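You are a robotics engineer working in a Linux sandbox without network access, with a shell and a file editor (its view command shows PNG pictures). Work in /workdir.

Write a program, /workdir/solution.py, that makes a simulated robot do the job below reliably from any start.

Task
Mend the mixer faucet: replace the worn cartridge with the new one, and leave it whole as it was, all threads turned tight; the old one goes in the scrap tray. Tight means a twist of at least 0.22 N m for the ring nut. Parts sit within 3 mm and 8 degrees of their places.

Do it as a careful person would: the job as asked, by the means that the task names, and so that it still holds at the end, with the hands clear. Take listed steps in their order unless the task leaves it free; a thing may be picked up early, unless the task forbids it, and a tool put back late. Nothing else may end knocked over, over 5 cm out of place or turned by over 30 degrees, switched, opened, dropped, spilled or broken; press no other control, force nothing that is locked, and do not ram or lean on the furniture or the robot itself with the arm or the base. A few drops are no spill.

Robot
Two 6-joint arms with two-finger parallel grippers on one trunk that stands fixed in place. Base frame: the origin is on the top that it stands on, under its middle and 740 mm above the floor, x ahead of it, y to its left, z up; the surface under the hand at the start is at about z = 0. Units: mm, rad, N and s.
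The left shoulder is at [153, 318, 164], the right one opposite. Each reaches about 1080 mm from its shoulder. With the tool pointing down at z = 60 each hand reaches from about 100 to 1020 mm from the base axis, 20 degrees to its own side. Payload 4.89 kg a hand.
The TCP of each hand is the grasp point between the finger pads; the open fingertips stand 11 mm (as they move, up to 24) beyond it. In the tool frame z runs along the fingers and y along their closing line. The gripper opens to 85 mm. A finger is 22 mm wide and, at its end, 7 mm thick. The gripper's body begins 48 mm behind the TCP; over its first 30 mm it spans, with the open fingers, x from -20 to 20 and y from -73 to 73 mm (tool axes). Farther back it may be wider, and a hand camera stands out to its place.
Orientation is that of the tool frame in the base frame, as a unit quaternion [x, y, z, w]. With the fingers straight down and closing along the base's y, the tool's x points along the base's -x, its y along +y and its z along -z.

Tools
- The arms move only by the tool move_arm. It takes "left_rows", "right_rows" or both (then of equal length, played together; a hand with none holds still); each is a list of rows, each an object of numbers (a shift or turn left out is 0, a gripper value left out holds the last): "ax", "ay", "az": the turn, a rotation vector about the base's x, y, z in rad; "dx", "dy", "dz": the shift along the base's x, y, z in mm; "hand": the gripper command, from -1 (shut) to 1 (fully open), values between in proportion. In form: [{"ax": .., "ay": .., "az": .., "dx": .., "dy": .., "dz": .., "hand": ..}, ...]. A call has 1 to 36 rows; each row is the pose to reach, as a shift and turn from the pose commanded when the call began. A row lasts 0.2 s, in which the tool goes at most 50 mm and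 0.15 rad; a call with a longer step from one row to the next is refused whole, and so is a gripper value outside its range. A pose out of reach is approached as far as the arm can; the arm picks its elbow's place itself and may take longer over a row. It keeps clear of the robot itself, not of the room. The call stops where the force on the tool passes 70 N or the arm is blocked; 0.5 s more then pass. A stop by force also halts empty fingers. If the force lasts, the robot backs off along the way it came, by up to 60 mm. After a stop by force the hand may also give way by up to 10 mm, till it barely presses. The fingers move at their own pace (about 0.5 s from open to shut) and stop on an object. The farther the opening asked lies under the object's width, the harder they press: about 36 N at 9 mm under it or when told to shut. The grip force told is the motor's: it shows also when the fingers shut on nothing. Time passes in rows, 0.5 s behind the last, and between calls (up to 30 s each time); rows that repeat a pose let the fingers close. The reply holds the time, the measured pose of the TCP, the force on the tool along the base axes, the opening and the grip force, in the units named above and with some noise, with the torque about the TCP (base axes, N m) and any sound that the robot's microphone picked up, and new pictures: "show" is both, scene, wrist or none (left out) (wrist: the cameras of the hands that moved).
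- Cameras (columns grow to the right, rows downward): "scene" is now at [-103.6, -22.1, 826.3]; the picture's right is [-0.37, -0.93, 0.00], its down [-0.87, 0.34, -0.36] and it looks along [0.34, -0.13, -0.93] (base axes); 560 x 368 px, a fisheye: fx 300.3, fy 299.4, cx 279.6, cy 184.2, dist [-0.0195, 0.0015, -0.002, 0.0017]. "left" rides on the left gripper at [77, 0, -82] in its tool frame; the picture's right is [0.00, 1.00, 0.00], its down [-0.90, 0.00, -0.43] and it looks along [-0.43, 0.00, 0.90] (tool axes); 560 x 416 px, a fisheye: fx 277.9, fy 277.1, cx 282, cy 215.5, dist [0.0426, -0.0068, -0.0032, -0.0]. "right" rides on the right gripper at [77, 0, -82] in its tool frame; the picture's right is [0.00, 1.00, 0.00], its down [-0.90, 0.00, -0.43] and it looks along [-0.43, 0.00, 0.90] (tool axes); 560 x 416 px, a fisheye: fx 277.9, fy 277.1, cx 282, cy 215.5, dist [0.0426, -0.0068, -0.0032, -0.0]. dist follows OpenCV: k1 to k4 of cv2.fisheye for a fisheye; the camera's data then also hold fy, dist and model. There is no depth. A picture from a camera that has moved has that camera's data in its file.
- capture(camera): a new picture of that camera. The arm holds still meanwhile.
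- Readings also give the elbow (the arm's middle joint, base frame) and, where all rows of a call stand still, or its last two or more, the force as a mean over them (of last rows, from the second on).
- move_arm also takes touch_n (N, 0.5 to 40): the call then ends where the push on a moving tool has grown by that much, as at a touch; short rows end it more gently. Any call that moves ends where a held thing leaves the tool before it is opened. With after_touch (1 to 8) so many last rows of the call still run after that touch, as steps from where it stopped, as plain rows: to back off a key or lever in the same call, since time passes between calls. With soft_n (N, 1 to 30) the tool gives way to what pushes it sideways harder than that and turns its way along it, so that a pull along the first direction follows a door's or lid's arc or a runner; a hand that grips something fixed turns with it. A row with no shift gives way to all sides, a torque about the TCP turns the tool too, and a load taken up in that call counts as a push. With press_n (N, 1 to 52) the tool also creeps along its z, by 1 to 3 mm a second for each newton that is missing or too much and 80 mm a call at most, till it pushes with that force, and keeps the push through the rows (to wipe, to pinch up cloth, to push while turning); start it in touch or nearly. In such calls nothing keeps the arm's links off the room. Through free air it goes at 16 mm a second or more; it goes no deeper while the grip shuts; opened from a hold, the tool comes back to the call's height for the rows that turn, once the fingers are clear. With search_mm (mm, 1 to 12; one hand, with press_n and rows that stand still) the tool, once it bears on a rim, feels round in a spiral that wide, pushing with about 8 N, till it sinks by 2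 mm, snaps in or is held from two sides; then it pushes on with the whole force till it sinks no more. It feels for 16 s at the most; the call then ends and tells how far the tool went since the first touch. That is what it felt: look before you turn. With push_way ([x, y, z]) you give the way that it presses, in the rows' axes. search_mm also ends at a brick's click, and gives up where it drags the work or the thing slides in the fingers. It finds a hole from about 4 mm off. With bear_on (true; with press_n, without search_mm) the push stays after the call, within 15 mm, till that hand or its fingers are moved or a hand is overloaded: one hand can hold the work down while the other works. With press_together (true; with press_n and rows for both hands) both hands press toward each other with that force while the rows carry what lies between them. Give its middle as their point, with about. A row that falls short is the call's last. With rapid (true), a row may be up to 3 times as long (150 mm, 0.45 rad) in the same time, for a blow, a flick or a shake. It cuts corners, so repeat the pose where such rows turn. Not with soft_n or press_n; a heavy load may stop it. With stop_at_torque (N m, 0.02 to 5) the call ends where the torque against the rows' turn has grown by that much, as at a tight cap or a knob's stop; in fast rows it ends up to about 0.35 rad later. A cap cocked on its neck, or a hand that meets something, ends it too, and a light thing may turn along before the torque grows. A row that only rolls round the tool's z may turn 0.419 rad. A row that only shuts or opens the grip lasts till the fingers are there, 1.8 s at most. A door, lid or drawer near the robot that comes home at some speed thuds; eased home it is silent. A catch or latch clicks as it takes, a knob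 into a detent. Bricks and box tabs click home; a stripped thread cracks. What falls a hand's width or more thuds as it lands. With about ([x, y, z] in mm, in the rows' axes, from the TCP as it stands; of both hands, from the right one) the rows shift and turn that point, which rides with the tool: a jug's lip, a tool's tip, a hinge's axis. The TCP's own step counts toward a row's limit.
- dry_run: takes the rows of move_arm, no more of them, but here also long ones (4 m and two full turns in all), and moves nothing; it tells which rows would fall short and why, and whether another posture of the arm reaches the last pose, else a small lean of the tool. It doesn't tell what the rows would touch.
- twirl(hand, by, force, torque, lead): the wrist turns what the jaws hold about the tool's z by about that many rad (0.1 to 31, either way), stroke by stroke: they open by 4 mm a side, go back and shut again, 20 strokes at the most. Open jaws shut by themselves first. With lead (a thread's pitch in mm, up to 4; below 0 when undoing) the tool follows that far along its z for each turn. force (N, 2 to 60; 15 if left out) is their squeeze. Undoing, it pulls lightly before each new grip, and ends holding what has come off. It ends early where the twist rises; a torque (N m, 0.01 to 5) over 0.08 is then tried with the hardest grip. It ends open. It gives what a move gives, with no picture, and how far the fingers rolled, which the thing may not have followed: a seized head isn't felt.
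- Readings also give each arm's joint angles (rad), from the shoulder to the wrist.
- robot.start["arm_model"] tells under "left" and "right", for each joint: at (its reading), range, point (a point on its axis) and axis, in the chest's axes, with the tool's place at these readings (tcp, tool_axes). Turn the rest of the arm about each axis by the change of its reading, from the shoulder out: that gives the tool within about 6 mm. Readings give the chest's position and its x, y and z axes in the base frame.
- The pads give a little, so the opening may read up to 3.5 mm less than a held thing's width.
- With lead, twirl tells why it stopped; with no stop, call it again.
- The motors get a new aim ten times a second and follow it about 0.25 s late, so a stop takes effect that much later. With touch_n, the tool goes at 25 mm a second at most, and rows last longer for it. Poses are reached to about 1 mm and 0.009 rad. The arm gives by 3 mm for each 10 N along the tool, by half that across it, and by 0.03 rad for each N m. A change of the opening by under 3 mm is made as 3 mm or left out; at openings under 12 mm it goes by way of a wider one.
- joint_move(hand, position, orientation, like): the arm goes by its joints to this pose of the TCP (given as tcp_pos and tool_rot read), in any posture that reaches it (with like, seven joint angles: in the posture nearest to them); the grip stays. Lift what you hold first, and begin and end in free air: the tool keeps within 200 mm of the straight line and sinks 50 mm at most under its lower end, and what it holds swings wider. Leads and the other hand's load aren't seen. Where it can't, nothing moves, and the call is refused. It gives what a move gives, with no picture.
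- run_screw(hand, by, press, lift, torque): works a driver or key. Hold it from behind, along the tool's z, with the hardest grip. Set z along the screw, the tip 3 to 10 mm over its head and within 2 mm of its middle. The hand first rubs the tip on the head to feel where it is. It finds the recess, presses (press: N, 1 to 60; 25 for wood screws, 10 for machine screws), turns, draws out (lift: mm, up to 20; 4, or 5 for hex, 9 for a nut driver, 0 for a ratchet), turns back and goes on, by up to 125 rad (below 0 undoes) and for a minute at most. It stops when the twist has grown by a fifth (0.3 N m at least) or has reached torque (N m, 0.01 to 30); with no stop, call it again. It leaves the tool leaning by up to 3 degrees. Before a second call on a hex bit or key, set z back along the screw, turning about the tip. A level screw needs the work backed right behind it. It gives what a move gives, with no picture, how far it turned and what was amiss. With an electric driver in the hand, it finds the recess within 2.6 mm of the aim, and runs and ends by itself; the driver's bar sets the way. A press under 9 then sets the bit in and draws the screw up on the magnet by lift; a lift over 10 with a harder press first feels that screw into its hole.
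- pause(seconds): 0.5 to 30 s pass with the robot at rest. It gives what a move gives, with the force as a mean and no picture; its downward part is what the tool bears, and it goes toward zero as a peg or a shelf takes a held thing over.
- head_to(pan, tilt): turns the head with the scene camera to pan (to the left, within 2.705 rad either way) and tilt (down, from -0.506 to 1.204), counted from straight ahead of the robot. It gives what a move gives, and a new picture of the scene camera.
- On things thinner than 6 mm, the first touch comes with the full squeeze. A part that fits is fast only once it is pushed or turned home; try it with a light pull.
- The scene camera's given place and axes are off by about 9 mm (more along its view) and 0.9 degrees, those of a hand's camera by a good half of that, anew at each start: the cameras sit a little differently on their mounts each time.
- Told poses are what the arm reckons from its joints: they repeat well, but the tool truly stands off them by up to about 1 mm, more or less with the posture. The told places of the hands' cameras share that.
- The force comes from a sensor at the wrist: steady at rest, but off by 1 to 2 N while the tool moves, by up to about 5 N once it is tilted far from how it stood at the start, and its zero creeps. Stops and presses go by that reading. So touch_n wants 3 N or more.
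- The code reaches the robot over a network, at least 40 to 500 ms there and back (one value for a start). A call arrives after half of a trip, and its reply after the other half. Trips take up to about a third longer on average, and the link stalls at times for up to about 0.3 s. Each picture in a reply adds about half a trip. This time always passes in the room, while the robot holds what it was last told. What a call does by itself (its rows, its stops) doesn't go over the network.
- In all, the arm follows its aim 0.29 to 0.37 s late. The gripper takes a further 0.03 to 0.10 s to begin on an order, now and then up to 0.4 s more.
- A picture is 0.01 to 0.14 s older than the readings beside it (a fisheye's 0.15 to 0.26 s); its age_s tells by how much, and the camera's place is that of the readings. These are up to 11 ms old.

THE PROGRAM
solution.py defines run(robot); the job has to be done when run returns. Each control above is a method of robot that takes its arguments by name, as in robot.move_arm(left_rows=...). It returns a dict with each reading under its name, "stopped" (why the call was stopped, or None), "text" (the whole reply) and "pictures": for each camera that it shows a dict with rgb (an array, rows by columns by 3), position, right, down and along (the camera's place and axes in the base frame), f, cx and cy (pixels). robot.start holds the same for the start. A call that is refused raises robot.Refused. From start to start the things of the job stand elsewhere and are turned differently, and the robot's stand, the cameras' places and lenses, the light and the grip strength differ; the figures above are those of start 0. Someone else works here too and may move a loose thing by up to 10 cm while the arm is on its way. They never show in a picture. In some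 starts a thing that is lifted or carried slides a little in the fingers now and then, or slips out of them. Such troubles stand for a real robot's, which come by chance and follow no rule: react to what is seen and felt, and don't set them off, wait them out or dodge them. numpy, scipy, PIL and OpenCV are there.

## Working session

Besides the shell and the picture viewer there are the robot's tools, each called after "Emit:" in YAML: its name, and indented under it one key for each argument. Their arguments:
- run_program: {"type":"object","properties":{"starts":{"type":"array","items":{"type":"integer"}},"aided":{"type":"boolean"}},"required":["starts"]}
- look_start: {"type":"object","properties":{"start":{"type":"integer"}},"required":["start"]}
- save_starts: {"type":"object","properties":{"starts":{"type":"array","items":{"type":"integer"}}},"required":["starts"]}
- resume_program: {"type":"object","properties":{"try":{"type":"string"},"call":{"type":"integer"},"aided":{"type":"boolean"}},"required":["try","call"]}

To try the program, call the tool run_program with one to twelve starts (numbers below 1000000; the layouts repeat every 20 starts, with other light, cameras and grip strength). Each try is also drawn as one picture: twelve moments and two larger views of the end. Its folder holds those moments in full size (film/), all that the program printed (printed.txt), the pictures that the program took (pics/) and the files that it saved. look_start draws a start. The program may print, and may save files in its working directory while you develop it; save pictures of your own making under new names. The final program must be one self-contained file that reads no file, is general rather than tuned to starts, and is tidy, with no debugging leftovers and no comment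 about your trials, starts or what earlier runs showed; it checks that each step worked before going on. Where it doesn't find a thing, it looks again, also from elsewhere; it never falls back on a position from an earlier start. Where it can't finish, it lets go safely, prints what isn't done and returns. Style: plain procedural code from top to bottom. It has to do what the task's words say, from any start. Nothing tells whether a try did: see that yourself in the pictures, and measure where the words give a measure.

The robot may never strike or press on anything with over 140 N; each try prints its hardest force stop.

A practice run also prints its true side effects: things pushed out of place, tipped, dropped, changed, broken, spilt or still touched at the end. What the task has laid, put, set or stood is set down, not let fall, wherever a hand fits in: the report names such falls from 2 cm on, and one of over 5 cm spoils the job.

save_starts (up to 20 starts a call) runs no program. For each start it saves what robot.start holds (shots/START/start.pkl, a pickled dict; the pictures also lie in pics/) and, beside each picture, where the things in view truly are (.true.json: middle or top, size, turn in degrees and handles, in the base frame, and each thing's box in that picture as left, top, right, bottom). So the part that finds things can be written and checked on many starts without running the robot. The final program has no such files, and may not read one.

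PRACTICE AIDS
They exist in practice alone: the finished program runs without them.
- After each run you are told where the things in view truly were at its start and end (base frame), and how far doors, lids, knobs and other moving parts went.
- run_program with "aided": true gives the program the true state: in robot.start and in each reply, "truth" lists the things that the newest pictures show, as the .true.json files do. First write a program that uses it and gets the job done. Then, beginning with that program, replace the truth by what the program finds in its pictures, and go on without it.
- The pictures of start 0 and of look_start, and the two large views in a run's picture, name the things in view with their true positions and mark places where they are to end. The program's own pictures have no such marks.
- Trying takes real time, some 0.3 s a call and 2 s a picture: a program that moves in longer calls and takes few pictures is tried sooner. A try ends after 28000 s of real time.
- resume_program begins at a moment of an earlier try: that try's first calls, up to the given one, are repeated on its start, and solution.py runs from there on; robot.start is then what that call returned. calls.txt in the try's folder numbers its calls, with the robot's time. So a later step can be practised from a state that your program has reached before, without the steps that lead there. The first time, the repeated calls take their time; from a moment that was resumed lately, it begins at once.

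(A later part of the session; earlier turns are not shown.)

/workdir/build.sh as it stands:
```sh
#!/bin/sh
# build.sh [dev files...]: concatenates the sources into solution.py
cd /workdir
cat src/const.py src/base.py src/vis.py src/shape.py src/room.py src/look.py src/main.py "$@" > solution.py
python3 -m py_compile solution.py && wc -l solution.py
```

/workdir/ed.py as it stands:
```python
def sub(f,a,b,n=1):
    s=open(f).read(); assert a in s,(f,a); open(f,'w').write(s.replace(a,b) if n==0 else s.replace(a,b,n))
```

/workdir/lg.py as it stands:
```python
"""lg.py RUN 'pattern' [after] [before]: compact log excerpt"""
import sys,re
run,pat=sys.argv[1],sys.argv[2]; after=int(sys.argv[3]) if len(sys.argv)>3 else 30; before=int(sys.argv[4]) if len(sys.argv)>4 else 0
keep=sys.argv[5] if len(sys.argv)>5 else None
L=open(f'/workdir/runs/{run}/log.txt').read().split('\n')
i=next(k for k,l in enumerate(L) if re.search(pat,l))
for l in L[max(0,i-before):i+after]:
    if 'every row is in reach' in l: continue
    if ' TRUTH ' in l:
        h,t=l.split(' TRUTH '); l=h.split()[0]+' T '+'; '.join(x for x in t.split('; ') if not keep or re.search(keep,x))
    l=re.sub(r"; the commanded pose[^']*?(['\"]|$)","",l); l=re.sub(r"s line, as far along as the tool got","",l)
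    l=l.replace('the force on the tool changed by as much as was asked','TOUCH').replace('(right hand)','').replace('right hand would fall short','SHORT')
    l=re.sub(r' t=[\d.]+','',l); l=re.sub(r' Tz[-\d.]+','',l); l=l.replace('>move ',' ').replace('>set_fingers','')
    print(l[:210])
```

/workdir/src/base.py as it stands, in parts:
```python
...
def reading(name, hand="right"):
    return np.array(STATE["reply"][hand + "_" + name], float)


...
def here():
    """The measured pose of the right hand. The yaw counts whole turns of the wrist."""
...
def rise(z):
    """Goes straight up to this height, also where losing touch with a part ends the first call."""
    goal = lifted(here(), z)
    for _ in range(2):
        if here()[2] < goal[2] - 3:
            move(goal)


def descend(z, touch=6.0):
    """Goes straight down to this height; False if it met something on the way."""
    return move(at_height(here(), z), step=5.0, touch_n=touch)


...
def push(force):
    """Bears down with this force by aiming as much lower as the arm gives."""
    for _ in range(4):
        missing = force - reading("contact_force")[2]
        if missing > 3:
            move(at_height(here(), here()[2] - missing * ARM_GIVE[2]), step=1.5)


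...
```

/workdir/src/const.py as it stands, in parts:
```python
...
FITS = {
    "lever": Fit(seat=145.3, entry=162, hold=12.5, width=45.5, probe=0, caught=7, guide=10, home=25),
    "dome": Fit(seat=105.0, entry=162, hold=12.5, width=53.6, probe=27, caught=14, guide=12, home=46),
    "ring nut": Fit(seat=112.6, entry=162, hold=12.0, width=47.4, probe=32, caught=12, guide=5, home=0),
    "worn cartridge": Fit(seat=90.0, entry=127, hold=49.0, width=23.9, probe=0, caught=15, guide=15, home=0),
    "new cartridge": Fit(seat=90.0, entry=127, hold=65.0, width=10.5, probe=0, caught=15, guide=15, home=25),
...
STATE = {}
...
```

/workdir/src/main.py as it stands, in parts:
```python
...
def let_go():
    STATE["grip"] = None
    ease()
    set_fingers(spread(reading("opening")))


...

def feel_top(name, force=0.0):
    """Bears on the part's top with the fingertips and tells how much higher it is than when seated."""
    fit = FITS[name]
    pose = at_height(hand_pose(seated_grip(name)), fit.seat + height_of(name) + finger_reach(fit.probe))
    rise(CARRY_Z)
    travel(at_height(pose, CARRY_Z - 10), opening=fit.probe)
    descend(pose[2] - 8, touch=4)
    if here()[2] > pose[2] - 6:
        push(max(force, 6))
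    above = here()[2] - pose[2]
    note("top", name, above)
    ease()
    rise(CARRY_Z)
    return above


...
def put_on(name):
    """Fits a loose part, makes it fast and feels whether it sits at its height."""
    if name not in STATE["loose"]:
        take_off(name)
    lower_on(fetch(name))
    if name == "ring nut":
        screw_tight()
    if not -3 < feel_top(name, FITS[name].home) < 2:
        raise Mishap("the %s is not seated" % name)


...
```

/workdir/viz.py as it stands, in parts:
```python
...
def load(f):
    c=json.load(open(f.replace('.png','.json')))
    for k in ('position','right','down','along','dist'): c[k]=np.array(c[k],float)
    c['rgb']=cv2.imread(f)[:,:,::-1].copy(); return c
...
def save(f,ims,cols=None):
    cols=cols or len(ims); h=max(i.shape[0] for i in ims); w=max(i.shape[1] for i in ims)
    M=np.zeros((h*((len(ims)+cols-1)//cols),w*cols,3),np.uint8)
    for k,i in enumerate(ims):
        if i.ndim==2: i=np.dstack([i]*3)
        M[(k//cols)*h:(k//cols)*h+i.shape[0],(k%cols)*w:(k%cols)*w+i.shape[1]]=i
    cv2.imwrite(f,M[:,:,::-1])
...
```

```bash
cd /workdir; grep -h '##' runs/027_start300/log.txt | sed -n '/DONE fit the ring nut/,$p' | cut -c1-150; echo; python3 lg.py 027_start300 'MISHAP' 16 18 | cut -c1-170; echo; grep -h '##' runs/027_start307/log.txt | grep -v candidate| cut -c1-120 | head -40
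```

```text
## DONE fit the ring nut
## sight dome [[0.83 448.50 22.00 0.00 0.00 upright]]
## grip dome [2.36 0 [0.00 0.00 12.50] 53.60 75.60 True]
## touch dome 1.33
## press dome 1.13
## top dome -5.50
## MISHAP the dome is not seated
## top dome -0.50
## touch down 0.23
## sight dome [[0.83 450.50 21.00 0.00 0.00 upright]]
## sight dome [[0.84 450.00 20.50 0.00 0.00 upright]]
## grip dome [0.00 0 [0.00 0.00 12.50] 53.60 75.60 True]
## touch dome 23.53
## search dome 1.83
## press dome 1.63
## top dome -2.10
## DONE fit the dome
## sight lever [[0.90 501.08 131.24 0.00 0.00 upright]]
## grip lever [0.00 0 [0.00 0.00 12.50] 45.50 67.50 True]
## touch lever 14.68
## search lever 0.28
## press lever 0.28
## top lever -0.47
## DONE fit the lever
## sight worn cartridge [[0.76 301.00 -18.50 4.00 0.00 upright]]
## DONE check the tray

339 put_on>lower_on>descend [269.9, 180.1, 129.2] y44.9 t0.0 F[-0.7, -1.0, 1.9] op53.6 ["stopped in row 18 : TOUCH"]
## touch dome 1.33
340 put_on>lower_on>press [269.9, 179.8, 129.0] y44.9 t-0.3 F[-0.6, -0.4, 11.5] op53.6 
## press dome 1.13
341 lower_on>let_go>ease>nudge [269.6, 179.9, 129.1] y44.9 t-0.2 F[0.2, -0.8, 6.1] op53.6 
342 put_on>lower_on>let_go [269.6, 179.9, 129.1] y44.9 t-0.2 F[-0.2, -1.0, 1.5] op75.6 
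343 put_on>feel_top>rise [269.1, 179.5, 233.9] y44.9 t0.2 F[-0.4, -0.9, 0.7] op75.6 
345 put_on>feel_top>travel [269.2, 179.5, 224.4] y0.1 t-0.2 F[-1.0, -0.9, 1.3] op27.4 
346 put_on>feel_top>descend [269.8, 179.8, 167.7] y0.1 t-0.2 F[-0.3, -1.0, 1.3] op27.4 ["stopped in row 14 : TOUCH"]
347 put_on>feel_top>push [269.7, 180.2, 166.0] y0.1 t-0.3 F[-4.2, -2.9, 26.9] op24.3 ['heard: snap']
348 put_on>feel_top>push [269.7, 180.4, 165.8] y0.1 t-0.3 F[-5.8, -5.0, 40.1] op25.5 
349 put_on>feel_top>push [269.8, 180.5, 165.5] y0.1 t-0.1 F[-5.8, -5.9, 42.6] op27.7 
350 put_on>feel_top>push [269.8, 180.1, 161.4] y0.0 t-0.0 F[-4.5, -5.2, 35.7] op45.2 
## top dome -5.50
351 put_on>feel_top>ease>nudge [269.7, 179.7, 166.0] y0.0 t-0.1 F[-0.4, -1.5, 22.0] op25.5 
352 put_on>feel_top>rise [268.7, 178.6, 224.7] y-0.0 t-0.2 F[-0.6, -0.7, 1.4] op27.4 ['stopped in row 3 : the held thing left the tool]
353 put_on>feel_top>rise [269.1, 179.7, 235.3] y0.0 t0.1 F[-0.3, -0.5, -0.2] op27.4 
## MISHAP the dome is not seated
355 take_off>feel_top>travel [270.0, 180.4, 225.0] y0.0 t0.1 F[-0.4, -0.3, 1.1] op27.4 
356 take_off>feel_top>descend [269.9, 180.1, 166.4] y0.0 t-0.3 F[0.1, -0.7, 1.8] op27.4 ["stopped in row 14 : TOUCH"]
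357 take_off>feel_top>push [269.9, 180.1, 166.4] y0.0 t-0.3 F[-0.5, -0.7, 3.5] op27.7 
## top dome -0.50
358 take_off>feel_top>ease>nudge [269.9, 180.1, 166.4] y0.0 t-0.3 F[-0.2, -0.7, 1.4] op27.7 
359 take_off>feel_top>rise [269.7, 179.7, 235.2] y0.0 t-0.3 F[-0.1, -1.0, 1.1] op27.4 
361 take_off>take_hold>travel [269.7, 179.5, 214.5] y0.0 t0.1 F[-0.1, -1.3, 0.2] op76.4 
362 take_off>take_hold>descend [270.0, 179.9, 127.9] y0.0 t0.1 F[-0.3, -1.2, 1.0] op76.4 
363 take_off>take_hold>squeeze [270.0, 179.8, 128.2] y0.0 t0.1 F[0.7, -1.4, 2.2] op53.6 
364 put_on>take_off [270.1, 180.0, 153.1] y0.0 t0.1 F[-0.7, -0.9, 0.1] op53.6 ['heard: pop']
365 put_on>take_off [269.9, 179.9, 234.9] y-0.0 t0.3 F[-0.2, -1.0, 1.0] op53.6 

## DONE move the left hand aside
## faucet [269.93 80.91 -0.00] [276.00 -89.00 -0.73] [1.95 1.20 2.67 0.00 0.01 0.02] [730.00 -690.00]
## DONE find the faucet
## sight new cartridge [[0.86 86.50 -35.50 0.00 -2.03 upright]]
## DONE find the new cartridge
## touch down -0.62
## sight lever [[0.90 501.14 21.56 0.00 -0.01 upright]]
## DONE remove the lever
## MISHAP the hand was stopped on its way, or lost what it held
## top dome -8.10
## sight dome [[0.84 442.00 -24.50 0.00 0.00 upright]]
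## DONE remove the dome
## axis [269.83 79.82 -0.00]
## axis [270.05 79.79 -0.00]
## touch down -0.41
## sight ring nut [[0.86 431.00 -150.00 0.00 0.00 upright]]
## DONE remove the ring nut
## touch down 0.00
## sight worn cartridge [[0.66 276.50 -85.00 4.00 0.00 upright] [0.29 230.00 28.00 18.00 1.48 lying]]
## DONE remove the worn cartridge
## sight new cartridge [[0.85 87.00 -36.00 0.00 -2.32 upright]]
## grip new cartridge [2.39 -0.35 [0.00 0.00 65.00] 12.00 34.00 False]
## MISHAP the new cartridge caught on something or slipped out of the fingers
## top new cartridge -8.07
## sight new cartridge [[0.87 82.50 -33.50 0.00 -2.68 upright]]
## sight new cartridge [[0.88 83.00 -33.50 0.00 -2.62 upright]]
## grip new cartridge [3.66 -0.35 [-6.00 0.00 65.00] 9.00 31.00 False]
## touch down -0.13
## sight new cartridge [[0.78 351.50 -220.00 0.00 -0.86 upright]]
## sight new cartridge [[0.78 351.50 -220.50 0.00 -0.88 upright]]
## grip new cartridge [2.26 0 [0.00 0.00 65.00] 10.50 32.50 True]
## touch new cartridge 30.45
## search new cartridge -0.25
## press new cartridge -0.25
## top new cartridge -0.97
## DONE fit the new cartridge
## sight ring nut [[0.86 431.50 -149.50 0.00 0.00 upright]]
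## grip ring nut [2.36 0 [0.00 0.00 12.00] 47.40 69.40 True]
## touch ring nut 5.19
## press ring nut 5.19
```

```bash
cd /workdir && for d in runs/027_start*; do echo "${d##*t}: $(grep -h '## tight\|## top\|## search' $d/log.txt | sed 's/## //; s/new cartridge/new/; s/ring nut/nut/' | tr '\n' ';')"; grep -n 'leant\|blocked\|crack' $d/log.txt | cut -c1-60,130-330 | head -3; done; python3 - <<'E'
import json,glob
f=sorted(glob.glob('/workdir/shots/0/pics/*.true.json'))[0]
for o in json.load(open(f)) if isinstance(json.load(open(f)),list) else json.load(open(f)).values(): print(str(o)[:400])
E
```

```text
300: search new -0.05;top new -1.37;tight 0.43;top nut -0.10;top dome -5.50;top dome -0.50;search dome 1.83;top dome -2.10;search lever 0.28;top lever -0.47;
301: search new -0.05;top new -0.07;tight 0.47;top nut 1.10;search dome 1.83;top dome 0.30;search lever 1.48;top lever 0.73;
302: search new -0.45;top new -0.47;tight 0.53;top nut 0.80;top dome -0.00;top lever 0.13;
303: search new 0.35;top new -1.27;tight 0.45;top nut 0.40;top dome -0.40;top lever 0.13;
304: search new -0.25;top new -1.17;tight 0.46;top nut 0.20;top dome -0.50;top lever -0.37;
305: search new -0.05;top new -1.57;tight 0.46;top nut -0.10;top dome -1.00;top lever -0.47;
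306: search new 0.15;top new -0.77;tight 0.43;top nut 0.50;top dome -0.00;search lever 0.88;top lever 0.33;
307: top dome -8.10;top new -8.07;search new -0.25;top new -0.97;tight 0.44;top nut 0.40;search dome 1.43;top dome -0.50;search lever 0.38;top lever -0.07;
308: search new 0.05;top new -0.97;search nut 4.79;tight 0.44;top nut 0.50;top dome -0.10;search lever -0.02;top lever 0.23;
309: search new -0.35;top new -0.87;tight 0.45;top nut 0.30;top dome -0.30;search lever 0.18;top lever -0.17;
310: search new 0.35;top new -1.37;tight 0.46;top nut 0.10;top dome -0.60;search lever 0.08;top lever -0.27;
311: search new -0.65;top new -1.07;tight 0.43;top nut 0.50;top dome -1.10;search lever 0.18;top lever 0.03;
0.0
[{'name': 'new cartridge', 'centre': [98.0, 8.0, 36.0], 'size': [40.0, 35.0, 72.0], 'yaw': -36.0, 'tilt': 0, 'foot_top_z': [0.0, 72.0], 'box': [-12, -16, 41, 39]}, {'name': 'faucet lever', 'centre': [232.0, 180.0, 156.0], 'size': [46.0, 121.0, 25.0], 'yaw': -90.0, 'tilt': 3, 'foot_top_z': [141.0, 172.0], 'box': [-14, -17, 64, 93]}, {'name': 'faucet dome', 'centre': [270.0, 180.0, 124.0], 'size': [
```

```bash
cd /workdir && python3 - <<'E'
import glob,re,collections
cnt=collections.Counter()
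for d in sorted(glob.glob('runs/02[0467]_start*')):
    L=open(d+'/log.txt').read().split('\n')
    out=[]
    for k,l in enumerate(L):
        m=re.search(r"heard: ([^']*)",l)
        if m:
            cnt[(m.group(1),l.split()[1].split('>')[-2:][0]+'>'+l.split()[1].split('>')[-1])]+=1
            if 'snap' in m.group(1):
                F=lambda s:re.search(r' F\[[^,]*, [^,]*, ([^\]]*)\]',s)
                Z=lambda s:re.search(r't=[\d.]+ \[[^,]*, [^,]*, ([^\]]*)\]',s)
                seq=[(float(Z(x).group(1)),float(F(x).group(1)),re.search(r' op([\d.]+)',x).group(1)) for x in L[k-1:k+4] if F(x) and ('push' in x or 'descend' in x or 'press' in x)]
                out.append((l.split()[1].split('>')[-1],seq))
    print(d[-7:],out)
for k,v in sorted(cnt.items()): print(k,v)
E
```

```text
start10 [('press', [(127.4, 0.8, '53.6'), (127.4, 11.0, '53.6')])]
start60 []
start62 [('move', [(168.1, 1.2, '26.9'), (166.5, 28.2, '27.3'), (166.4, 41.6, '26.1'), (166.4, 44.8, '26.5')])]
start65 [('move', [(167.3, 0.7, '27.7'), (166.0, 28.2, '25.7'), (165.8, 38.9, '26.4'), (165.7, 43.0, '26.7')])]
start67 [('move', [(168.0, 1.1, '27.5'), (166.5, 29.3, '26.8'), (166.5, 39.9, '25.9'), (166.4, 44.7, '25.9')])]
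start68 [('press', [(127.7, 0.7, '53.5'), (127.7, 11.8, '53.5')])]
start77 [('move', [(167.8, 2.0, '27.5'), (165.6, 23.8, '31.6'), (166.2, 35.7, '24.8'), (165.1, 49.3, '32.0')])]
start78 [('move', [(168.5, 2.6, '27.3'), (167.1, 30.8, '25.9'), (167.0, 40.7, '26.2'), (167.0, 45.4, '26.9')])]
tart100 [('move', [(168.4, 0.8, '27.4'), (167.1, 26.7, '24.5'), (167.0, 38.9, '24.8'), (166.9, 43.1, '25.6')])]
tart101 [('move', [(168.4, 2.4, '27.2'), (167.2, 27.3, '25.0'), (167.1, 37.7, '25.3'), (167.0, 44.1, '25.3')])]
tart102 [('move', [(167.2, -0.3, '26.7'), (166.4, 29.6, '25.1'), (166.4, 41.6, '25.1'), (166.3, 44.2, '25.1')])]
tart105 [('move', [(167.6, 1.2, '27.2'), (166.4, 29.3, '24.4'), (166.2, 39.2, '25.2'), (165.9, 44.1, '25.2')])]
tart107 [('move', [(168.5, 2.6, '27.0'), (167.0, 27.7, '24.3'), (166.8, 39.6, '25.1'), (166.7, 44.6, '25.5')])]
tart108 [('move', [(167.8, 1.0, '26.8'), (166.6, 27.2, '25.6'), (166.1, 40.7, '26.8'), (166.1, 43.6, '26.0')])]
tart110 [('move', [(168.4, 0.8, '27.3'), (167.0, 27.1, '26.7'), (166.2, 37.0, '29.7'), (166.8, 43.2, '25.5')])]
tart113 [('move', [(167.7, 1.6, '26.8'), (166.5, 30.6, '26.4'), (167.3, 1.8, '17.2'), (166.2, 39.2, '27.1'), (166.1, 40.8, '25.6')])]
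tart114 [('move', [(167.5, 1.7, '27.4'), (166.6, 27.2, '25.2'), (166.5, 38.2, '25.9'), (166.3, 42.6, '26.3'), (166.3, 45.0, '26.3')])]
tart117 [('move', [(168.0, 2.1, '27.5'), (166.7, 28.0, '26.5'), (166.7, 38.8, '26.0'), (166.6, 43.3, '26.5')])]
tart118 [('move', [(167.2, 2.1, '27.4'), (165.8, 31.4, '25.5'), (165.7, 41.0, '25.5'), (165.7, 45.8, '25.5')])]
tart119 [('move', [(167.8, 1.9, '27.1'), (166.8, 29.5, '25.7'), (166.7, 41.5, '25.7'), (166.7, 43.8, '25.9')])]
tart211 [('move', [(134.7, -1.2, '53.5'), (134.7, 11.6, '53.5')])]
tart300 [('move', [(167.7, 1.3, '27.4'), (166.0, 26.9, '24.3'), (165.8, 40.1, '25.5'), (165.5, 42.6, '27.7'), (161.4, 35.7, '45.2')]), ('move', [(167.6, 2.0, '27.4'), (166.0, 26.8, '25.5'), (165.9, 40.1, '26.2'), (165.8, 41.8, '26.2'), (164.8, 46.2, '33.1')])]
tart301 [('move', [(168.6, 1.5, '27.6'), (167.0, 26.1, '27.6'), (167.2, 40.5, '25.7'), (167.2, 43.4, '25.9')])]
tart302 [('move', [(168.2, 0.7, '27.5'), (167.1, 29.6, '24.5'), (167.0, 40.1, '25.2'), (166.9, 44.7, '25.6')])]
tart303 [('move', [(167.8, 1.0, '27.6'), (166.7, 26.6, '25.2'), (166.5, 40.3, '25.7'), (166.5, 45.0, '25.9')])]
tart304 [('move', [(167.7, 1.9, '27.5'), (166.5, 27.4, '24.5'), (166.4, 40.6, '25.2'), (166.3, 42.8, '25.2'), (166.4, 44.9, '24.8')])]
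tart305 [('move', [(167.2, 1.8, '27.5'), (166.0, 29.0, '24.8'), (166.0, 41.1, '25.2'), (165.9, 45.4, '25.2')])]
tart306 [('move', [(168.2, 1.5, '27.2'), (167.0, 27.0, '25.2'), (166.9, 40.4, '25.5'), (166.8, 42.9, '25.5'), (166.9, 44.7, '25.2')])]
tart307 [('move', [(168.2, 1.6, '27.7'), (166.5, 30.8, '26.0'), (166.4, 42.1, '26.3'), (166.4, 44.4, '26.9')])]
tart308 [('move', [(167.2, 0.2, '27.2'), (166.7, 29.9, '25.3'), (166.7, 39.3, '25.3'), (166.8, 43.7, '25.6')])]
tart309 [('move', [(168.1, 1.7, '26.7'), (166.8, 28.7, '24.8'), (166.7, 39.0, '25.1'), (166.6, 43.4, '25.1')])]
tart310 [('move', [(168.0, 1.3, '27.1'), (166.5, 26.7, '24.8'), (166.4, 38.0, '25.5'), (166.3, 42.2, '25.5'), (166.3, 44.2, '25.5')])]
tart311 [('move', [(168.0, 2.4, '27.2'), (166.2, 27.5, '26.8'), (165.9, 40.3, '26.0'), (165.8, 44.7, '26.0')])]
('pop', 'take_off>move') 33
('snap', 'descend>move') 3
('snap', 'lower_on>press') 2
('snap', 'push>move') 28
('thud', 'take_off>move') 1
('thud', 'travel>move') 3
```

```bash
cd /workdir && python3 lg.py 027_start307 'MISHAP the new' 2 9 | cut -c1-200; python3 - <<'E'
import json,glob,pickle,numpy as np,cv2
from PIL import Image
tiles=[]
for run in ['027_start307','027_start300','027_start305']:
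    sh=pickle.load(open(f'runs/{run}/dev.pkl','rb'))['shots']
    pics=sorted(glob.glob(f'runs/{run}/pics/*_right.png'))[1:]
    L=open(f'runs/{run}/log.txt').read().split('\n')
    calls=[int(L[k-1].split()[0]) for k,l in enumerate(L) if l.startswith('## sight dome')]
    for s,p in zip(sh,pics):
        if s['call'] in calls[:2]:
            im=np.array(Image.open(p).convert('RGB'))
            tiles.append(cv2.resize(im[120:240,222:342],None,fx=2.2,fy=2.2,interpolation=cv2.INTER_CUBIC))
Image.fromarray(np.hstack(tiles)).save('tmp/domes.png')
E
```

```text
## sight new cartridge [[0.85 87.00 -36.00 0.00 -2.32 upright]]
## grip new cartridge [2.39 -0.35 [0.00 0.00 65.00] 12.00 34.00 False]
179 pick_up>close_on>travel [111.0, -58.2, 200.3] y136.9 t-20.1 F[0.5, 0.3, 0.2] op34.4 
180 fetch>pick_up>close_on [90.3, -39.0, 82.4] y136.9 t-20.1 F[0.4, -0.5, 0.3] op34.4 
181 pick_up>close_on>squeeze [90.3, -39.0, 82.5] y136.9 t-20.1 F[0.6, -0.3, 0.4] op14.0 
182 pick_up>close_on>squeeze [90.3, -39.0, 82.5] y136.9 t-20.1 F[0.5, -0.2, 0.6] op14.0 
183 put_on>fetch>pick_up [109.3, -41.9, 93.9] y136.8 t-20.2 F[0.1, -0.4, -0.2] op2.8 ['stopped in row 4 : the held thing left the tool]
## MISHAP the new cartridge caught on something or slipped out of the fingers
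184 free_hand>rise [109.0, -41.8, 235.3] y136.9 t-20.1 F[0.6, -0.1, -0.9] op2.8 
```

View /workdir/tmp/domes.png

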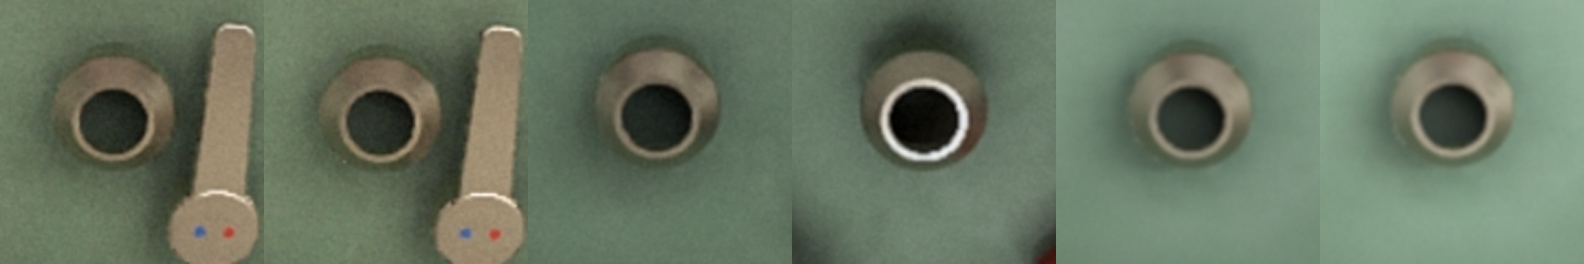

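```bash
cd /workdir && python3 - <<'E'
from ed import sub
sub('src/base.py','''    """Bears down with this force by aiming as much lower as the arm gives."""
    for _ in range(4):
        missing = force - reading("contact_force")[2]
        if missing > 3:
''','''    """Bears down with this force, or till a snap is heard, by aiming as much lower as the arm gives."""
    for _ in range(4):
        missing = force - reading("contact_force")[2]
        if missing > 3 and "snap" not in STATE["reply"]["text"]:
''')
sub('src/main.py','''    """Fits a loose part, makes it fast and feels whether it sits at its height."""''',
'''    """Fits a loose part, makes it fast and feels whether it sits at its height; in doubt once more, and lightly."""''')
sub('src/main.py','''    if not -3 < feel_top(name, FITS[name].home) < 2:
''','''    if not any(-3 < feel_top(name, force) < 2 for force in (FITS[name].home, 0)):
''')
sub('src/main.py','''def feel_top(name, force=0.0):
    """Bears on the part's top with the fingertips and tells how much higher it is than when seated."""''',
'''def feel_top(name, force=0):
    """Bears on the part's top with the fingertips and tells how much higher it is than when seated."""''')
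E
./build.sh src/dev.py
```

```text
1500 solution.py
```

Emit:
run_program:
  starts: [412,413,414,415,416,417,418,419,400,402,407,410]

```text
start 412: the program ran to its end; ended at 522 s after 311 calls; force stops 0; side effects: none; picture: runs/028_start412/film.png
truly, at the start (base frame, mm): new cartridge middle [100.0, 45.0, 36.0], turned 20.0 degrees; faucet lever middle [332.0, 130.0, 156.0], turned -90.0 degrees; faucet dome middle [370.0, 130.0, 124.0], turned -90.0 degrees; scrap top [400.0, -70.0, 4.0], turned -90.0 degrees; leaflet middle [610.0, 324.0, 133.0], turned -95.0 degrees; scrap tray middle [400.0, -70.0, 11.0], turned -90.0 degrees
truly, at the end (base frame, mm): new cartridge middle [370.0, 130.0, 126.0], turned -91.0 degrees; faucet lever middle [332.0, 130.0, 156.0], turned -91.0 degrees; faucet dome middle [370.0, 130.0, 124.0], turned -90.0 degrees; worn cartridge middle [400.0, -68.0, 40.0], turned -140.0 degrees; scrap top [400.0, -70.0, 4.0], turned -90.0 degrees; scrap tray middle [400.0, -70.0, 11.0], turned -90.0 degrees
The faucet is mended.

start 413: the program ran to its end; ended at 584 s after 342 calls; force stops 0; side effects: none; picture: runs/028_start413/film.png
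truly, at the start (base frame, mm): new cartridge middle [101.0, 96.0, 36.0], turned -119.0 degrees; faucet lever middle [182.0, 30.0, 156.0], turned -90.0 degrees; faucet dome middle [220.0, 30.0, 124.0], turned -90.0 degrees; scrap top [250.0, -170.0, 4.0], turned -90.0 degrees; leaflet middle [422.0, 207.0, 133.0], turned -94.0 degrees
truly, at the end (base frame, mm): new cartridge middle [220.0, 30.0, 126.0], turned -90.0 degrees; faucet lever middle [182.0, 30.0, 157.0], turned -90.0 degrees; faucet dome middle [220.0, 30.0, 124.0], turned -90.0 degrees; worn cartridge middle [250.0, -170.0, 40.0], turned -135.0 degrees; scrap top [250.0, -170.0, 4.0], turned -90.0 degrees; scrap tray middle [250.0, -170.0, 11.0], turned -90.0 degrees
Trying again: the ring nut slipped out of the fingers
The faucet is mended.

start 414: the program ran to its end; ended at 563 s after 335 calls; force stops 0; side effects: none; picture: runs/028_start414/film.png
truly, at the start (base frame, mm): new cartridge middle [119.0, 11.0, 36.0], turned -53.0 degrees; faucet lever middle [282.0, 180.0, 156.0], turned -90.0 degrees; faucet dome middle [320.0, 180.0, 124.0], turned -90.0 degrees; scrap top [314.0, -26.0, 4.0], turned 13.0 degrees; leaflet middle [597.0, 272.0, 133.0], turned -102.0 degrees; scrap tray middle [314.0, -26.0, 11.0], turned 13.0 degrees
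truly, at the end (base frame, mm): new cartridge middle [320.0, 180.0, 126.0], turned -90.0 degrees; faucet lever middle [282.0, 180.0, 156.0], turned -90.0 degrees; faucet dome middle [320.0, 180.0, 124.0], turned -90.0 degrees; worn cartridge middle [312.0, -26.0, 40.0], turned -113.0 degrees; scrap top [314.0, -26.0, 4.0], turned 13.0 degrees; scrap tray middle [314.0, -26.0, 11.0], turned 13.0 degrees
Trying again: the fingers missed the ring nut
The faucet is mended.

start 415: the program ran to its end; ended at 559 s after 320 calls; force stops 0; side effects: none; picture: runs/028_start415/film.png
truly, at the start (base frame, mm): new cartridge middle [262.0, -183.0, 36.0], turned -95.0 degrees; faucet lever middle [332.0, 30.0, 156.0], turned -90.0 degrees; faucet dome middle [370.0, 30.0, 124.0], turned -90.0 degrees; scrap top [223.0, -18.0, 4.0], turned -140.0 degrees; leaflet middle [664.0, 213.0, 133.0], turned -82.0 degrees
truly, at the end (base frame, mm): new cartridge middle [370.0, 30.0, 126.0], turned -90.0 degrees; faucet lever middle [332.0, 30.0, 157.0], turned -90.0 degrees; faucet dome middle [370.0, 30.0, 124.0], turned -92.0 degrees; worn cartridge middle [223.0, -19.0, 40.0], turned -180.0 degrees; scrap top [223.0, -18.0, 4.0], turned -140.0 degrees; scrap tray middle [223.0, -18.0, 11.0], turned -140.0 degrees
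Trying again: the fingers missed the ring nut
The faucet is mended.

start 416: the program ran to its end; ended at 595 s after 311 calls; force stops 0; side effects: none; picture: runs/028_start416/film.png
truly, at the start (base frame, mm): new cartridge middle [131.0, -45.0, 36.0], turned -73.0 degrees; faucet lever middle [332.0, 80.0, 156.0], turned -90.0 degrees; faucet dome middle [370.0, 80.0, 124.0], turned -90.0 degrees; scrap top [400.0, -120.0, 4.0], turned -90.0 degrees; leaflet middle [646.0, 293.0, 133.0], turned -103.0 degrees; scrap tray middle [400.0, -120.0, 11.0], turned -90.0 degrees
truly, at the end (base frame, mm): new cartridge middle [370.0, 80.0, 126.0], turned -91.0 degrees; faucet lever middle [332.0, 80.0, 156.0], turned -91.0 degrees; faucet dome middle [370.0, 80.0, 124.0], turned -91.0 degrees; worn cartridge middle [402.0, -116.0, 40.0], turned -135.0 degrees; scrap top [400.0, -120.0, 4.0], turned -90.0 degrees; scrap tray middle [400.0, -120.0, 11.0], turned -90.0 degrees
The faucet is mended.

start 417: the program ran to its end; ended at 559 s after 351 calls; force stops 0; side effects: none; picture: runs/028_start417/film.png
truly, at the start (base frame, mm): new cartridge middle [54.0, 127.0, 36.0], turned -110.0 degrees; faucet lever middle [182.0, 180.0, 156.0], turned -90.0 degrees; faucet dome middle [220.0, 180.0, 124.0], turned -90.0 degrees; scrap top [177.0, -11.0, 4.0], turned -85.0 degrees; leaflet middle [461.0, 480.0, 133.0], turned -99.0 degrees
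truly, at the end (base frame, mm): faucet lever middle [182.0, 180.0, 157.0], turned -91.0 degrees; faucet dome middle [220.0, 180.0, 124.0], turned -87.0 degrees; worn cartridge middle [177.0, -11.0, 40.0], turned -112.0 degrees; scrap top [177.0, -11.0, 4.0], turned -85.0 degrees; scrap tray middle [177.0, -11.0, 11.0], turned -85.0 degrees
Trying again: something is in the way of the dome
The faucet is mended.

start 418: the program ran to its end; ended at 557 s after 343 calls; force stops 0; side effects: none; picture: runs/028_start418/film.png
truly, at the start (base frame, mm): new cartridge middle [154.0, -267.0, 36.0], turned -119.0 degrees; faucet lever middle [282.0, -20.0, 156.0], turned -90.0 degrees; faucet dome middle [320.0, -20.0, 124.0], turned -90.0 degrees; scrap top [350.0, -220.0, 4.0], turned -90.0 degrees; leaflet middle [570.0, 81.0, 133.0], turned -75.0 degrees
truly, at the end (base frame, mm): new cartridge middle [320.0, -20.0, 126.0], turned -90.0 degrees; faucet lever middle [282.0, -20.0, 157.0], turned -90.0 degrees; faucet dome middle [320.0, -20.0, 124.0], turned -90.0 degrees; worn cartridge middle [349.0, -218.0, 40.0], turned -135.0 degrees; scrap top [350.0, -220.0, 4.0], turned -90.0 degrees; scrap tray middle [350.0, -220.0, 11.0], turned -90.0 degrees
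The faucet is mended.

start 419: the program ran to its end; ended at 540 s after 326 calls; force stops 0; side effects: none; picture: runs/028_start419/film.png
truly, at the start (base frame, mm): new cartridge middle [64.0, -89.0, 36.0], turned -57.0 degrees; faucet lever middle [232.0, 80.0, 156.0], turned -90.0 degrees; faucet dome middle [270.0, 80.0, 124.0], turned -90.0 degrees; scrap top [300.0, -120.0, 4.0], turned -90.0 degrees; leaflet middle [534.0, 353.0, 133.0], turned -82.0 degrees; scrap tray middle [300.0, -120.0, 11.0], turned -90.0 degrees
truly, at the end (base frame, mm): new cartridge middle [270.0, 80.0, 126.0], turned -90.0 degrees; faucet lever middle [232.0, 80.0, 156.0], turned -90.0 degrees; faucet dome middle [270.0, 80.0, 124.0], turned -91.0 degrees; worn cartridge middle [298.0, -119.0, 40.0], turned -113.0 degrees; scrap top [300.0, -120.0, 4.0], turned -90.0 degrees; scrap tray middle [300.0, -120.0, 11.0], turned -90.0 degrees
Trying again: the fingers missed the ring nut
The faucet is mended.

start 400: the program ran to its end; ended at 625 s after 378 calls; force stops 0; side effects: none; picture: runs/028_start400/film.png
truly, at the start (base frame, mm): new cartridge middle [98.0, 8.0, 36.0], turned -36.0 degrees; faucet lever middle [232.0, 180.0, 156.0], turned -90.0 degrees; faucet dome middle [270.0, 180.0, 124.0], turned -90.0 degrees; scrap top [300.0, -20.0, 4.0], turned -90.0 degrees; leaflet middle [556.0, 459.0, 133.0], turned -99.0 degrees; scrap tray middle [300.0, -20.0, 11.0], turned -90.0 degrees
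truly, at the end (base frame, mm): new cartridge middle [270.0, 180.0, 126.0], turned -90.0 degrees; faucet lever middle [232.0, 180.0, 156.0], turned -90.0 degrees; faucet dome middle [270.0, 180.0, 124.0], turned -90.0 degrees; worn cartridge middle [300.0, -20.0, 40.0], turned -113.0 degrees; scrap top [300.0, -20.0, 4.0], turned -90.0 degrees; scrap tray middle [300.0, -20.0, 11.0], turned -90.0 degrees
Trying again: the lever does not go on
The faucet is mended.

start 402: the program ran to its end; ended at 622 s after 338 calls; force stops 0; side effects: none; picture: runs/028_start402/film.png
truly, at the start (base frame, mm): new cartridge middle [84.0, -15.0, 36.0], turned 176.0 degrees; faucet lever middle [232.0, 80.0, 156.0], turned -90.0 degrees; faucet dome middle [270.0, 80.0, 124.0], turned -90.0 degrees; scrap top [300.0, -120.0, 4.0], turned -90.0 degrees; leaflet middle [487.0, 216.0, 133.0], turned -70.0 degrees; scrap tray middle [300.0, -120.0, 11.0], turned -90.0 degrees
truly, at the end (base frame, mm): new cartridge middle [270.0, 80.0, 126.0], turned 90.0 degrees; faucet lever middle [232.0, 80.0, 156.0], turned -90.0 degrees; faucet dome middle [270.0, 80.0, 124.0], turned -89.0 degrees; worn cartridge middle [301.0, -119.0, 40.0], turned -112.0 degrees; scrap top [300.0, -120.0, 4.0], turned -90.0 degrees; scrap tray middle [300.0, -120.0, 11.0], turned -90.0 degrees
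The faucet is mended.

start 407: the program ran to its end; ended at 584 s after 344 calls; force stops 0; side effects: none; picture: runs/028_start407/film.png
truly, at the start (base frame, mm): new cartridge middle [87.0, -36.0, 36.0], turned -24.0 degrees; faucet lever middle [232.0, 80.0, 156.0], turned -90.0 degrees; faucet dome middle [270.0, 80.0, 124.0], turned -90.0 degrees; scrap top [278.0, -90.0, 4.0], turned 45.0 degrees; leaflet middle [537.0, 353.0, 133.0], turned -97.0 degrees
truly, at the end (base frame, mm): new cartridge middle [270.0, 80.0, 126.0], turned -90.0 degrees; faucet lever middle [232.0, 80.0, 157.0], turned -90.0 degrees; faucet dome middle [270.0, 80.0, 124.0], turned -91.0 degrees; worn cartridge middle [280.0, -88.0, 40.0], turned -113.0 degrees; scrap top [278.0, -90.0, 4.0], turned 45.0 degrees; scrap tray middle [278.0, -90.0, 11.0], turned 45.0 degrees
The faucet is mended.

start 410: the program ran to its end; ended at 527 s after 329 calls; force stops 0; side effects: none; picture: runs/028_start410/film.png
truly, at the start (base frame, mm): new cartridge middle [254.0, -77.0, 36.0], turned 133.0 degrees; faucet lever middle [282.0, 180.0, 156.0], turned -90.0 degrees; faucet dome middle [320.0, 180.0, 124.0], turned -90.0 degrees; scrap top [228.0, 28.0, 4.0], turned -179.0 degrees; leaflet middle [543.0, 437.0, 133.0], turned -71.0 degrees; scrap tray middle [228.0, 28.0, 11.0], turned -179.0 degrees
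truly, at the end (base frame, mm): new cartridge middle [320.0, 180.0, 126.0], turned 90.0 degrees; faucet lever middle [282.0, 180.0, 157.0], turned -90.0 degrees; faucet dome middle [320.0, 180.0, 124.0], turned -90.0 degrees; worn cartridge middle [227.0, 28.0, 40.0], turned -112.0 degrees; scrap top [228.0, 28.0, 4.0], turned -179.0 degrees; scrap tray middle [228.0, 28.0, 11.0], turned -179.0 degrees
Trying again: the worn cartridge slipped out of the fingers
The faucet is mended.
```

```bash
cd /workdir; python3 lg.py 028_start417 'MISHAP' 16 14 | cut -c1-170; echo =====; python3 lg.py 028_start400 'MISHAP' 30 18 | cut -c1-260
```

```text
## DONE remove the lever
73 take_off>take_hold>travel [218.7, 181.3, 215.0] y-0.3 t-0.1 F[-0.3, 0.7, 0.4] op75.9 
74 take_off>take_hold>descend [218.8, 181.6, 128.5] y-0.3 t-0.1 F[-0.9, 0.1, 0.3] op75.9 
75 take_off>take_hold>squeeze [218.7, 180.3, 128.7] y-0.3 t-0.1 F[-0.7, -5.3, 1.5] op53.6 
76 take_hold>squeeze>ease>nudge [218.7, 180.3, 128.7] y-0.5 t-0.1 F[-2.6, -4.5, 1.3] op53.6 
77 remove>take_off [219.0, 180.4, 153.5] y-0.3 t0.1 F[-0.5, 0.4, 0.0] op53.6 ['heard: pop']
78 remove>take_off [219.1, 180.5, 235.8] y-0.2 t-0.1 F[0.0, -0.1, -0.8] op53.6 
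81 put_away>set_down>travel [349.8, 30.6, 82.4] y-0.3 t0.0 F[-0.2, 0.3, 0.2] op53.6 
82 set_down>touch_down>descend [350.4, 31.1, 45.3] y-0.3 t-0.1 F[-0.6, 0.0, 1.7] op53.1 ["stopped in row 10 : TOUCH"]
83 set_down>touch_down>descend [350.5, 30.8, 45.3] y-0.3 t-0.1 F[-0.2, 0.3, 1.6] op53.1 ["stopped in row 2 : TOUCH"]
## touch down 22.43
## MISHAP something is in the way of the dome
86 put_away>set_down>travel [328.9, -91.2, 82.5] y0.3 t0.1 F[-0.3, 0.3, 0.1] op52.4 
87 set_down>touch_down>descend [329.5, -90.9, 46.2] y0.2 t0.1 F[-0.8, 0.2, 1.3] op52.4 ["stopped in row 10 : TOUCH"]
88 set_down>touch_down>descend [329.5, -90.9, 46.3] y0.2 t-0.0 F[-0.3, 0.6, 0.9] op52.4 ["stopped in row 2 : TOUCH"]
## touch down 23.43
89 put_away>leave>let_go [329.5, -90.9, 46.2] y0.3 t-0.0 F[-0.6, 0.3, 0.3] op74.3 
90 put_away>leave>rise [329.8, -91.1, 199.8] y0.2 t0.2 F[0.2, 0.6, 0.1] op74.3 
93 inspect>look_from>travel [329.6, -89.7, 200.3] y-0.2 t0.1 F[0.2, 0.0, 0.8] op85.1 
94 T 
## sight dome [[0.83 330.50 -90.50 0.00 0.00 upright] [0.06 209.50 26.00 4.00 0.00 inverted]]
95 free_hand>rise [329.5, -89.7, 234.9] y-0.2 t-0.1 F[-0.4, -0.6, -0.3] op85.1 
=====
315 T 
## sight lever [[0.88 501.41 120.64 0.00 0.00 upright]]
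## grip lever [3.14 0 [0.00 0.00 12.50] 45.50 67.50 True]
318 pick_up>close_on>travel [501.0, 120.6, 200.0] y179.9 t-0.0 F[-0.1, -0.2, 0.8] op68.0 
319 fetch>pick_up>close_on [500.8, 120.3, 54.6] y179.9 t-0.0 F[0.1, -1.0, 0.3] op68.0 
320 fetch>pick_up>close_on [502.0, 120.5, 24.7] y180.5 t-0.1 F[0.4, -0.7, 0.2] op68.0 
321 pick_up>close_on>squeeze [502.0, 120.5, 25.0] y180.5 t-0.0 F[1.2, -0.8, 0.5] op45.6 
322 put_on>fetch>pick_up [501.9, 120.3, 104.3] y180.5 t0.1 F[0.6, -0.6, -1.8] op45.9 
324 put_on>lower_on>travel [269.2, 180.0, 208.6] y179.9 t-0.2 F[0.9, -1.2, -0.4] op45.9 
325 put_on>lower_on>descend [268.9, 179.7, 195.4] y179.4 t-0.2 F[-0.5, -0.8, -1.4] op45.9 ["stopped in row 5 : TOUCH"]
## touch lever 25.78
326 put_on>lower_on>press [267.7, 180.4, 187.1] y181.5 t0.4 F[-0.5, -2.3, 1.5] op45.9 ['the right tool went since the first touch: [-1.0, 0.8, -2.8]', 'stopped in row 10 : it sank and bears again, or is held fr
## search lever 17.48
327 put_on>lower_on>press [267.8, 180.1, 187.1] y181.5 t0.5 F[-0.5, -0.4, 8.4] op45.9 
## press lever 17.48
## MISHAP the lever does not go on
328 free_hand>ease>nudge [267.9, 180.1, 187.1] y181.5 t0.4 F[0.1, 1.4, 3.0] op45.9 
331 put_away>set_down>travel [499.1, 120.1, 82.3] y179.9 t-0.2 F[0.2, -0.4, -0.7] op45.9 
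332 set_down>touch_down>descend [499.2, 119.7, 44.7] y179.9 t-0.2 F[0.7, -0.5, -0.8] op45.6 ["stopped in row 10 : TOUCH"]
333 set_down>touch_down>descend [499.5, 119.9, 42.4] y179.9 t-0.2 F[0.7, -0.8, -1.3] op45.6 ["stopped in row 3 : TOUCH"]
## touch down 18.08
334 put_away>leave>let_go [499.5, 119.9, 42.5] y179.9 t-0.2 F[0.7, -0.6, -0.2] op68.0 
335 put_away>leave>rise [499.1, 119.6, 199.8] y179.9 t-0.2 F[0.3, -1.3, 0.2] op68.0 
338 inspect>look_from>travel [500.4, 119.6, 200.4] y135.0 t0.1 F[0.2, -0.7, 0.5] op84.8 
339 T 
## sight lever [[0.88 501.73 120.39 0.00 -0.13 upright]]
340 free_hand>rise [500.2, 119.8, 235.2] y135.0 t0.1 F[0.1, -0.1, -0.4] op84.8 
343 inspect>look_from>travel [501.4, 120.9, 199.3] y135.0 t-0.1 F[-0.2, -1.2, 0.8] op84.8 
344 T 
## sight lever [[0.88 501.69 120.09 0.00 -0.14 upright]]
## grip lever [3.00 0 [0.00 0.00 12.50] 45.50 67.50 True]
347 pick_up>close_on>travel [501.9, 120.2, 199.9] y172.1 t0.0 F[0.5, -0.7, 0.9] op68.0 
348 fetch>pick_up>close_on [501.8, 119.5, 54.7] y172.1 t0.0 F[0.5, -0.7, 0.6] op68.0 
349 fetch>pick_up>close_on [501.5, 120.7, 24.2] y172.1 t0.0 F[0.3, -0.8, 0.4] op68.0 
350 pick_up>close_on>squeeze [501.6, 120.7, 24.2] y172.1 t0.1 F[0.5, -0.6, 0.7] op45.6 
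351 put_on>fetch>pick_up [501.8, 120.6, 104.5] y172.1 t0.1 F[0.7, -0.4, -1.5] op45.6 
```

```bash
cd /workdir && for d in runs/028_start*; do echo "${d##*t}: $(grep -h '## tight\|## top' $d/log.txt | sed 's/## //; s/new cartridge/new/; s/ring nut/nut/' | tr '\n' ';') snaps $(grep -c 'heard: snap' $d/log.txt)"; grep -n 'leant\|blocked\|crack' $d/log.txt | cut -c1-60,130-330 | head -3; done; grep -h '## touch [a-z]' runs/02[478]*/log.txt | grep -v 'touch down' | sed 's/new cartridge/new/; s/ring nut/nut/' | awk '{a[$3]=a[$3]" "int($4+0.5)} END {for (k in a) print k, a[k]}'; grep -h '## touch down' runs/02[478]*/log.txt | awk '{printf "%d ", $4}'
```

```text
400: top new -1.07;tight 0.43;top nut 0.30;top dome -0.10;top lever -0.07; snaps 1
402: top new -1.17;tight 0.44;top nut 0.10;top dome -0.10;top lever 0.03; snaps 1
407: top new -1.07;tight 0.44;top nut 0.30;top dome -0.40;top lever 0.03; snaps 1
410: top worn cartridge 7.43;top new -1.07;tight 0.46;top nut 0.10;top dome -0.30;top lever 0.03; snaps 1
412: top new -1.27;tight 0.50;top nut 0.20;top dome -0.60;top lever -0.27; snaps 1
413: top nut 5.10;top new -0.47;tight 0.46;top nut 0.80;top dome 0.30;top lever 0.23; snaps 1
414: top new -1.27;tight 0.46;top nut 0.00;top dome -1.10;top lever -0.17; snaps 1
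415: top new -1.07;tight 0.45;top nut 0.20;top dome -0.30;top lever -0.27; snaps 1
416: top new -1.57;tight 0.47;top nut 0.10;top dome -0.70;top lever -0.57; snaps 1
417: top new -0.87;tight 0.43;top nut 0.60;top dome -0.30;top lever 0.13; snaps 1
418: top new -0.87;tight 0.43;top nut 0.30;top dome -0.50;top lever -0.17; snaps 1
419: top new -0.87;tight 0.46;top nut 0.40;top dome -0.20;top lever 0.13; snaps 1
nut  5 5 5 5 4 4 5 5 7 5 5 5 5 5 5 5 4 4 5 5 15 7 4 4 4 10 4 5 4 9 14 4 4 5 4 5
new  30 31 35 30 31 31 30 31 33 35 29 34 30 31 30 30 30 29 31 30 30 30 25 30 31 29 36 31 31 33 30 31 30 31 31 31
lever  15 0 0 15 1 0 0 1 1 14 13 0 15 15 1 0 5 0 15 15 14 15 13 13 26 14 0 0 15 0 5 7 0 14 0 15 1
dome  2 9 1 1 23 2 28 1 1 23 23 1 1 24 23 1 2 1 1 1 22 1 1 2 1 1 1 23 1 1 1 23 2 10 22 1 1
0 0 5 0 0 0 -1 0 3 0 0 0 0 0 0 5 -2 1 0 0 0 0 0 0 0 0 0 0 0 0 0 0 0 0 0 0 -1 0 1 0 0 0 0 0 0 0 0 0 0 0 0 1 0 0 0 0 0 0 0 0 0 0 0 0 0 0 0 0 0 0 0 0 0 -1 1 0 0 1 0 0 0 0 0 0 0 0 0 0 0 0 0 0 0 3 0 0 0 -1 3 0 0 0 0 0 0 1 0 0 3 5 0 0 18 0 0 0 0 0 0 0 0 0 0 0 0 2 0 0 4 3 0 0 6 7 0 0 0 0 0 0 0 0 0 1 0 0 0 0 22 23 3 0 0 0 0 0 0 0 0 0 0 
```

```bash
cd /workdir && cat > src/x_probe.py <<'E'


def run(robot):
    STATE.update(robot=robot, reply=robot.start)

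    def show(tag):
        reply = robot.capture(camera="right")
        print(tag, here().round(2), reading("contact_force"), reading("opening"),
              [(o["centre"], o["yaw"], o["tilt"], o["foot_top_z"]) for o in reply["truth"] if "lever" in o["name"]])
    show("before")
    descend(4.5, touch=4)
    show("touch 4")
    descend(4.5, touch=12)
    show("touch 12")
    let_go()
    rise(200)
    show("released")
E
./build.sh src/dev.py src/x_probe.py; sed -n 329,333p runs/028_start400/calls.txt
```

```text
1517 solution.py
329 551.4 s dry_run
330 551.4 s dry_run
331 554.8 s move_arm
332 557.4 s move_arm
333 558.5 s move_arm
```

Emit:
resume_program:
  try: "028_start400"
  call: 331
  aided: true

```text
start 400: the program crashed; ended at 560 s after 6 calls; force stops 0; side effects: none; picture: runs/029_start400/film.png
truly, at the start (base frame, mm): new cartridge middle [98.0, 8.0, 36.0], turned -36.0 degrees; faucet lever middle [232.0, 180.0, 156.0], turned -90.0 degrees; faucet dome middle [270.0, 180.0, 124.0], turned -90.0 degrees; scrap top [300.0, -20.0, 4.0], turned -90.0 degrees; leaflet middle [556.0, 459.0, 133.0], turned -99.0 degrees; scrap tray middle [300.0, -20.0, 11.0], turned -90.0 degrees
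truly, at the end (base frame, mm): new cartridge middle [270.0, 180.0, 126.0], turned -90.0 degrees; faucet lever middle [465.0, 124.0, 13.0], turned -97.0 degrees; faucet dome middle [270.0, 180.0, 124.0], turned -90.0 degrees; worn cartridge middle [300.0, -20.0, 40.0], turned -113.0 degrees; scrap top [300.0, -20.0, 4.0], turned -90.0 degrees; scrap tray middle [300.0, -20.0, 11.0], turned -90.0 degrees; leaflet middle [556.0, 459.0, 133.0], turned -99.0 degrees
before [499.1  120.1   82.2    3.14  -0.  ] [ 0.2 -0.4 -0.7] 45.9 [([464.0, 122.0, 50.0], -93.0, 5, [32.0, 67.0])]
touch 4 [499.5  119.7   45.4    3.14  -0.  ] [ 1.1 -0.3 -1.4] 45.6 [([464.0, 124.0, 14.0], -96.0, 3, [-3.0, 30.0])]
touch 12 [500.4  120.    41.9    3.14   0.  ] [ 0.7 -1.1  1. ] 45.6 [([465.0, 124.0, 13.0], -97.0, 0, [0.0, 25.0])]
Traceback (most recent call last):
  File "solution.py", line 1516, in run
    rise(200)
    ~~~~^^^^^
  File "solution.py", line 294, in rise
    goal = lifted(here(), z)
  File "solution.py", line 241, in lifted
    while z - 5 > max(pose[2], LOWEST_CARRY_Z) and elbow_room(at_height(pose, z)) < WALL_MARGIN + 5:
                                                   ~~~~~~~~~~^^^^^^^^^^^^^^^^^^^^
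  File "solution.py", line 230, in elbow_room
    return min(elbow_y, last[1]) - ELBOW_RADIUS - STATE["walls"][1]
                                                  ~~~~~^^^^^^^^^
KeyError: 'walls'
```

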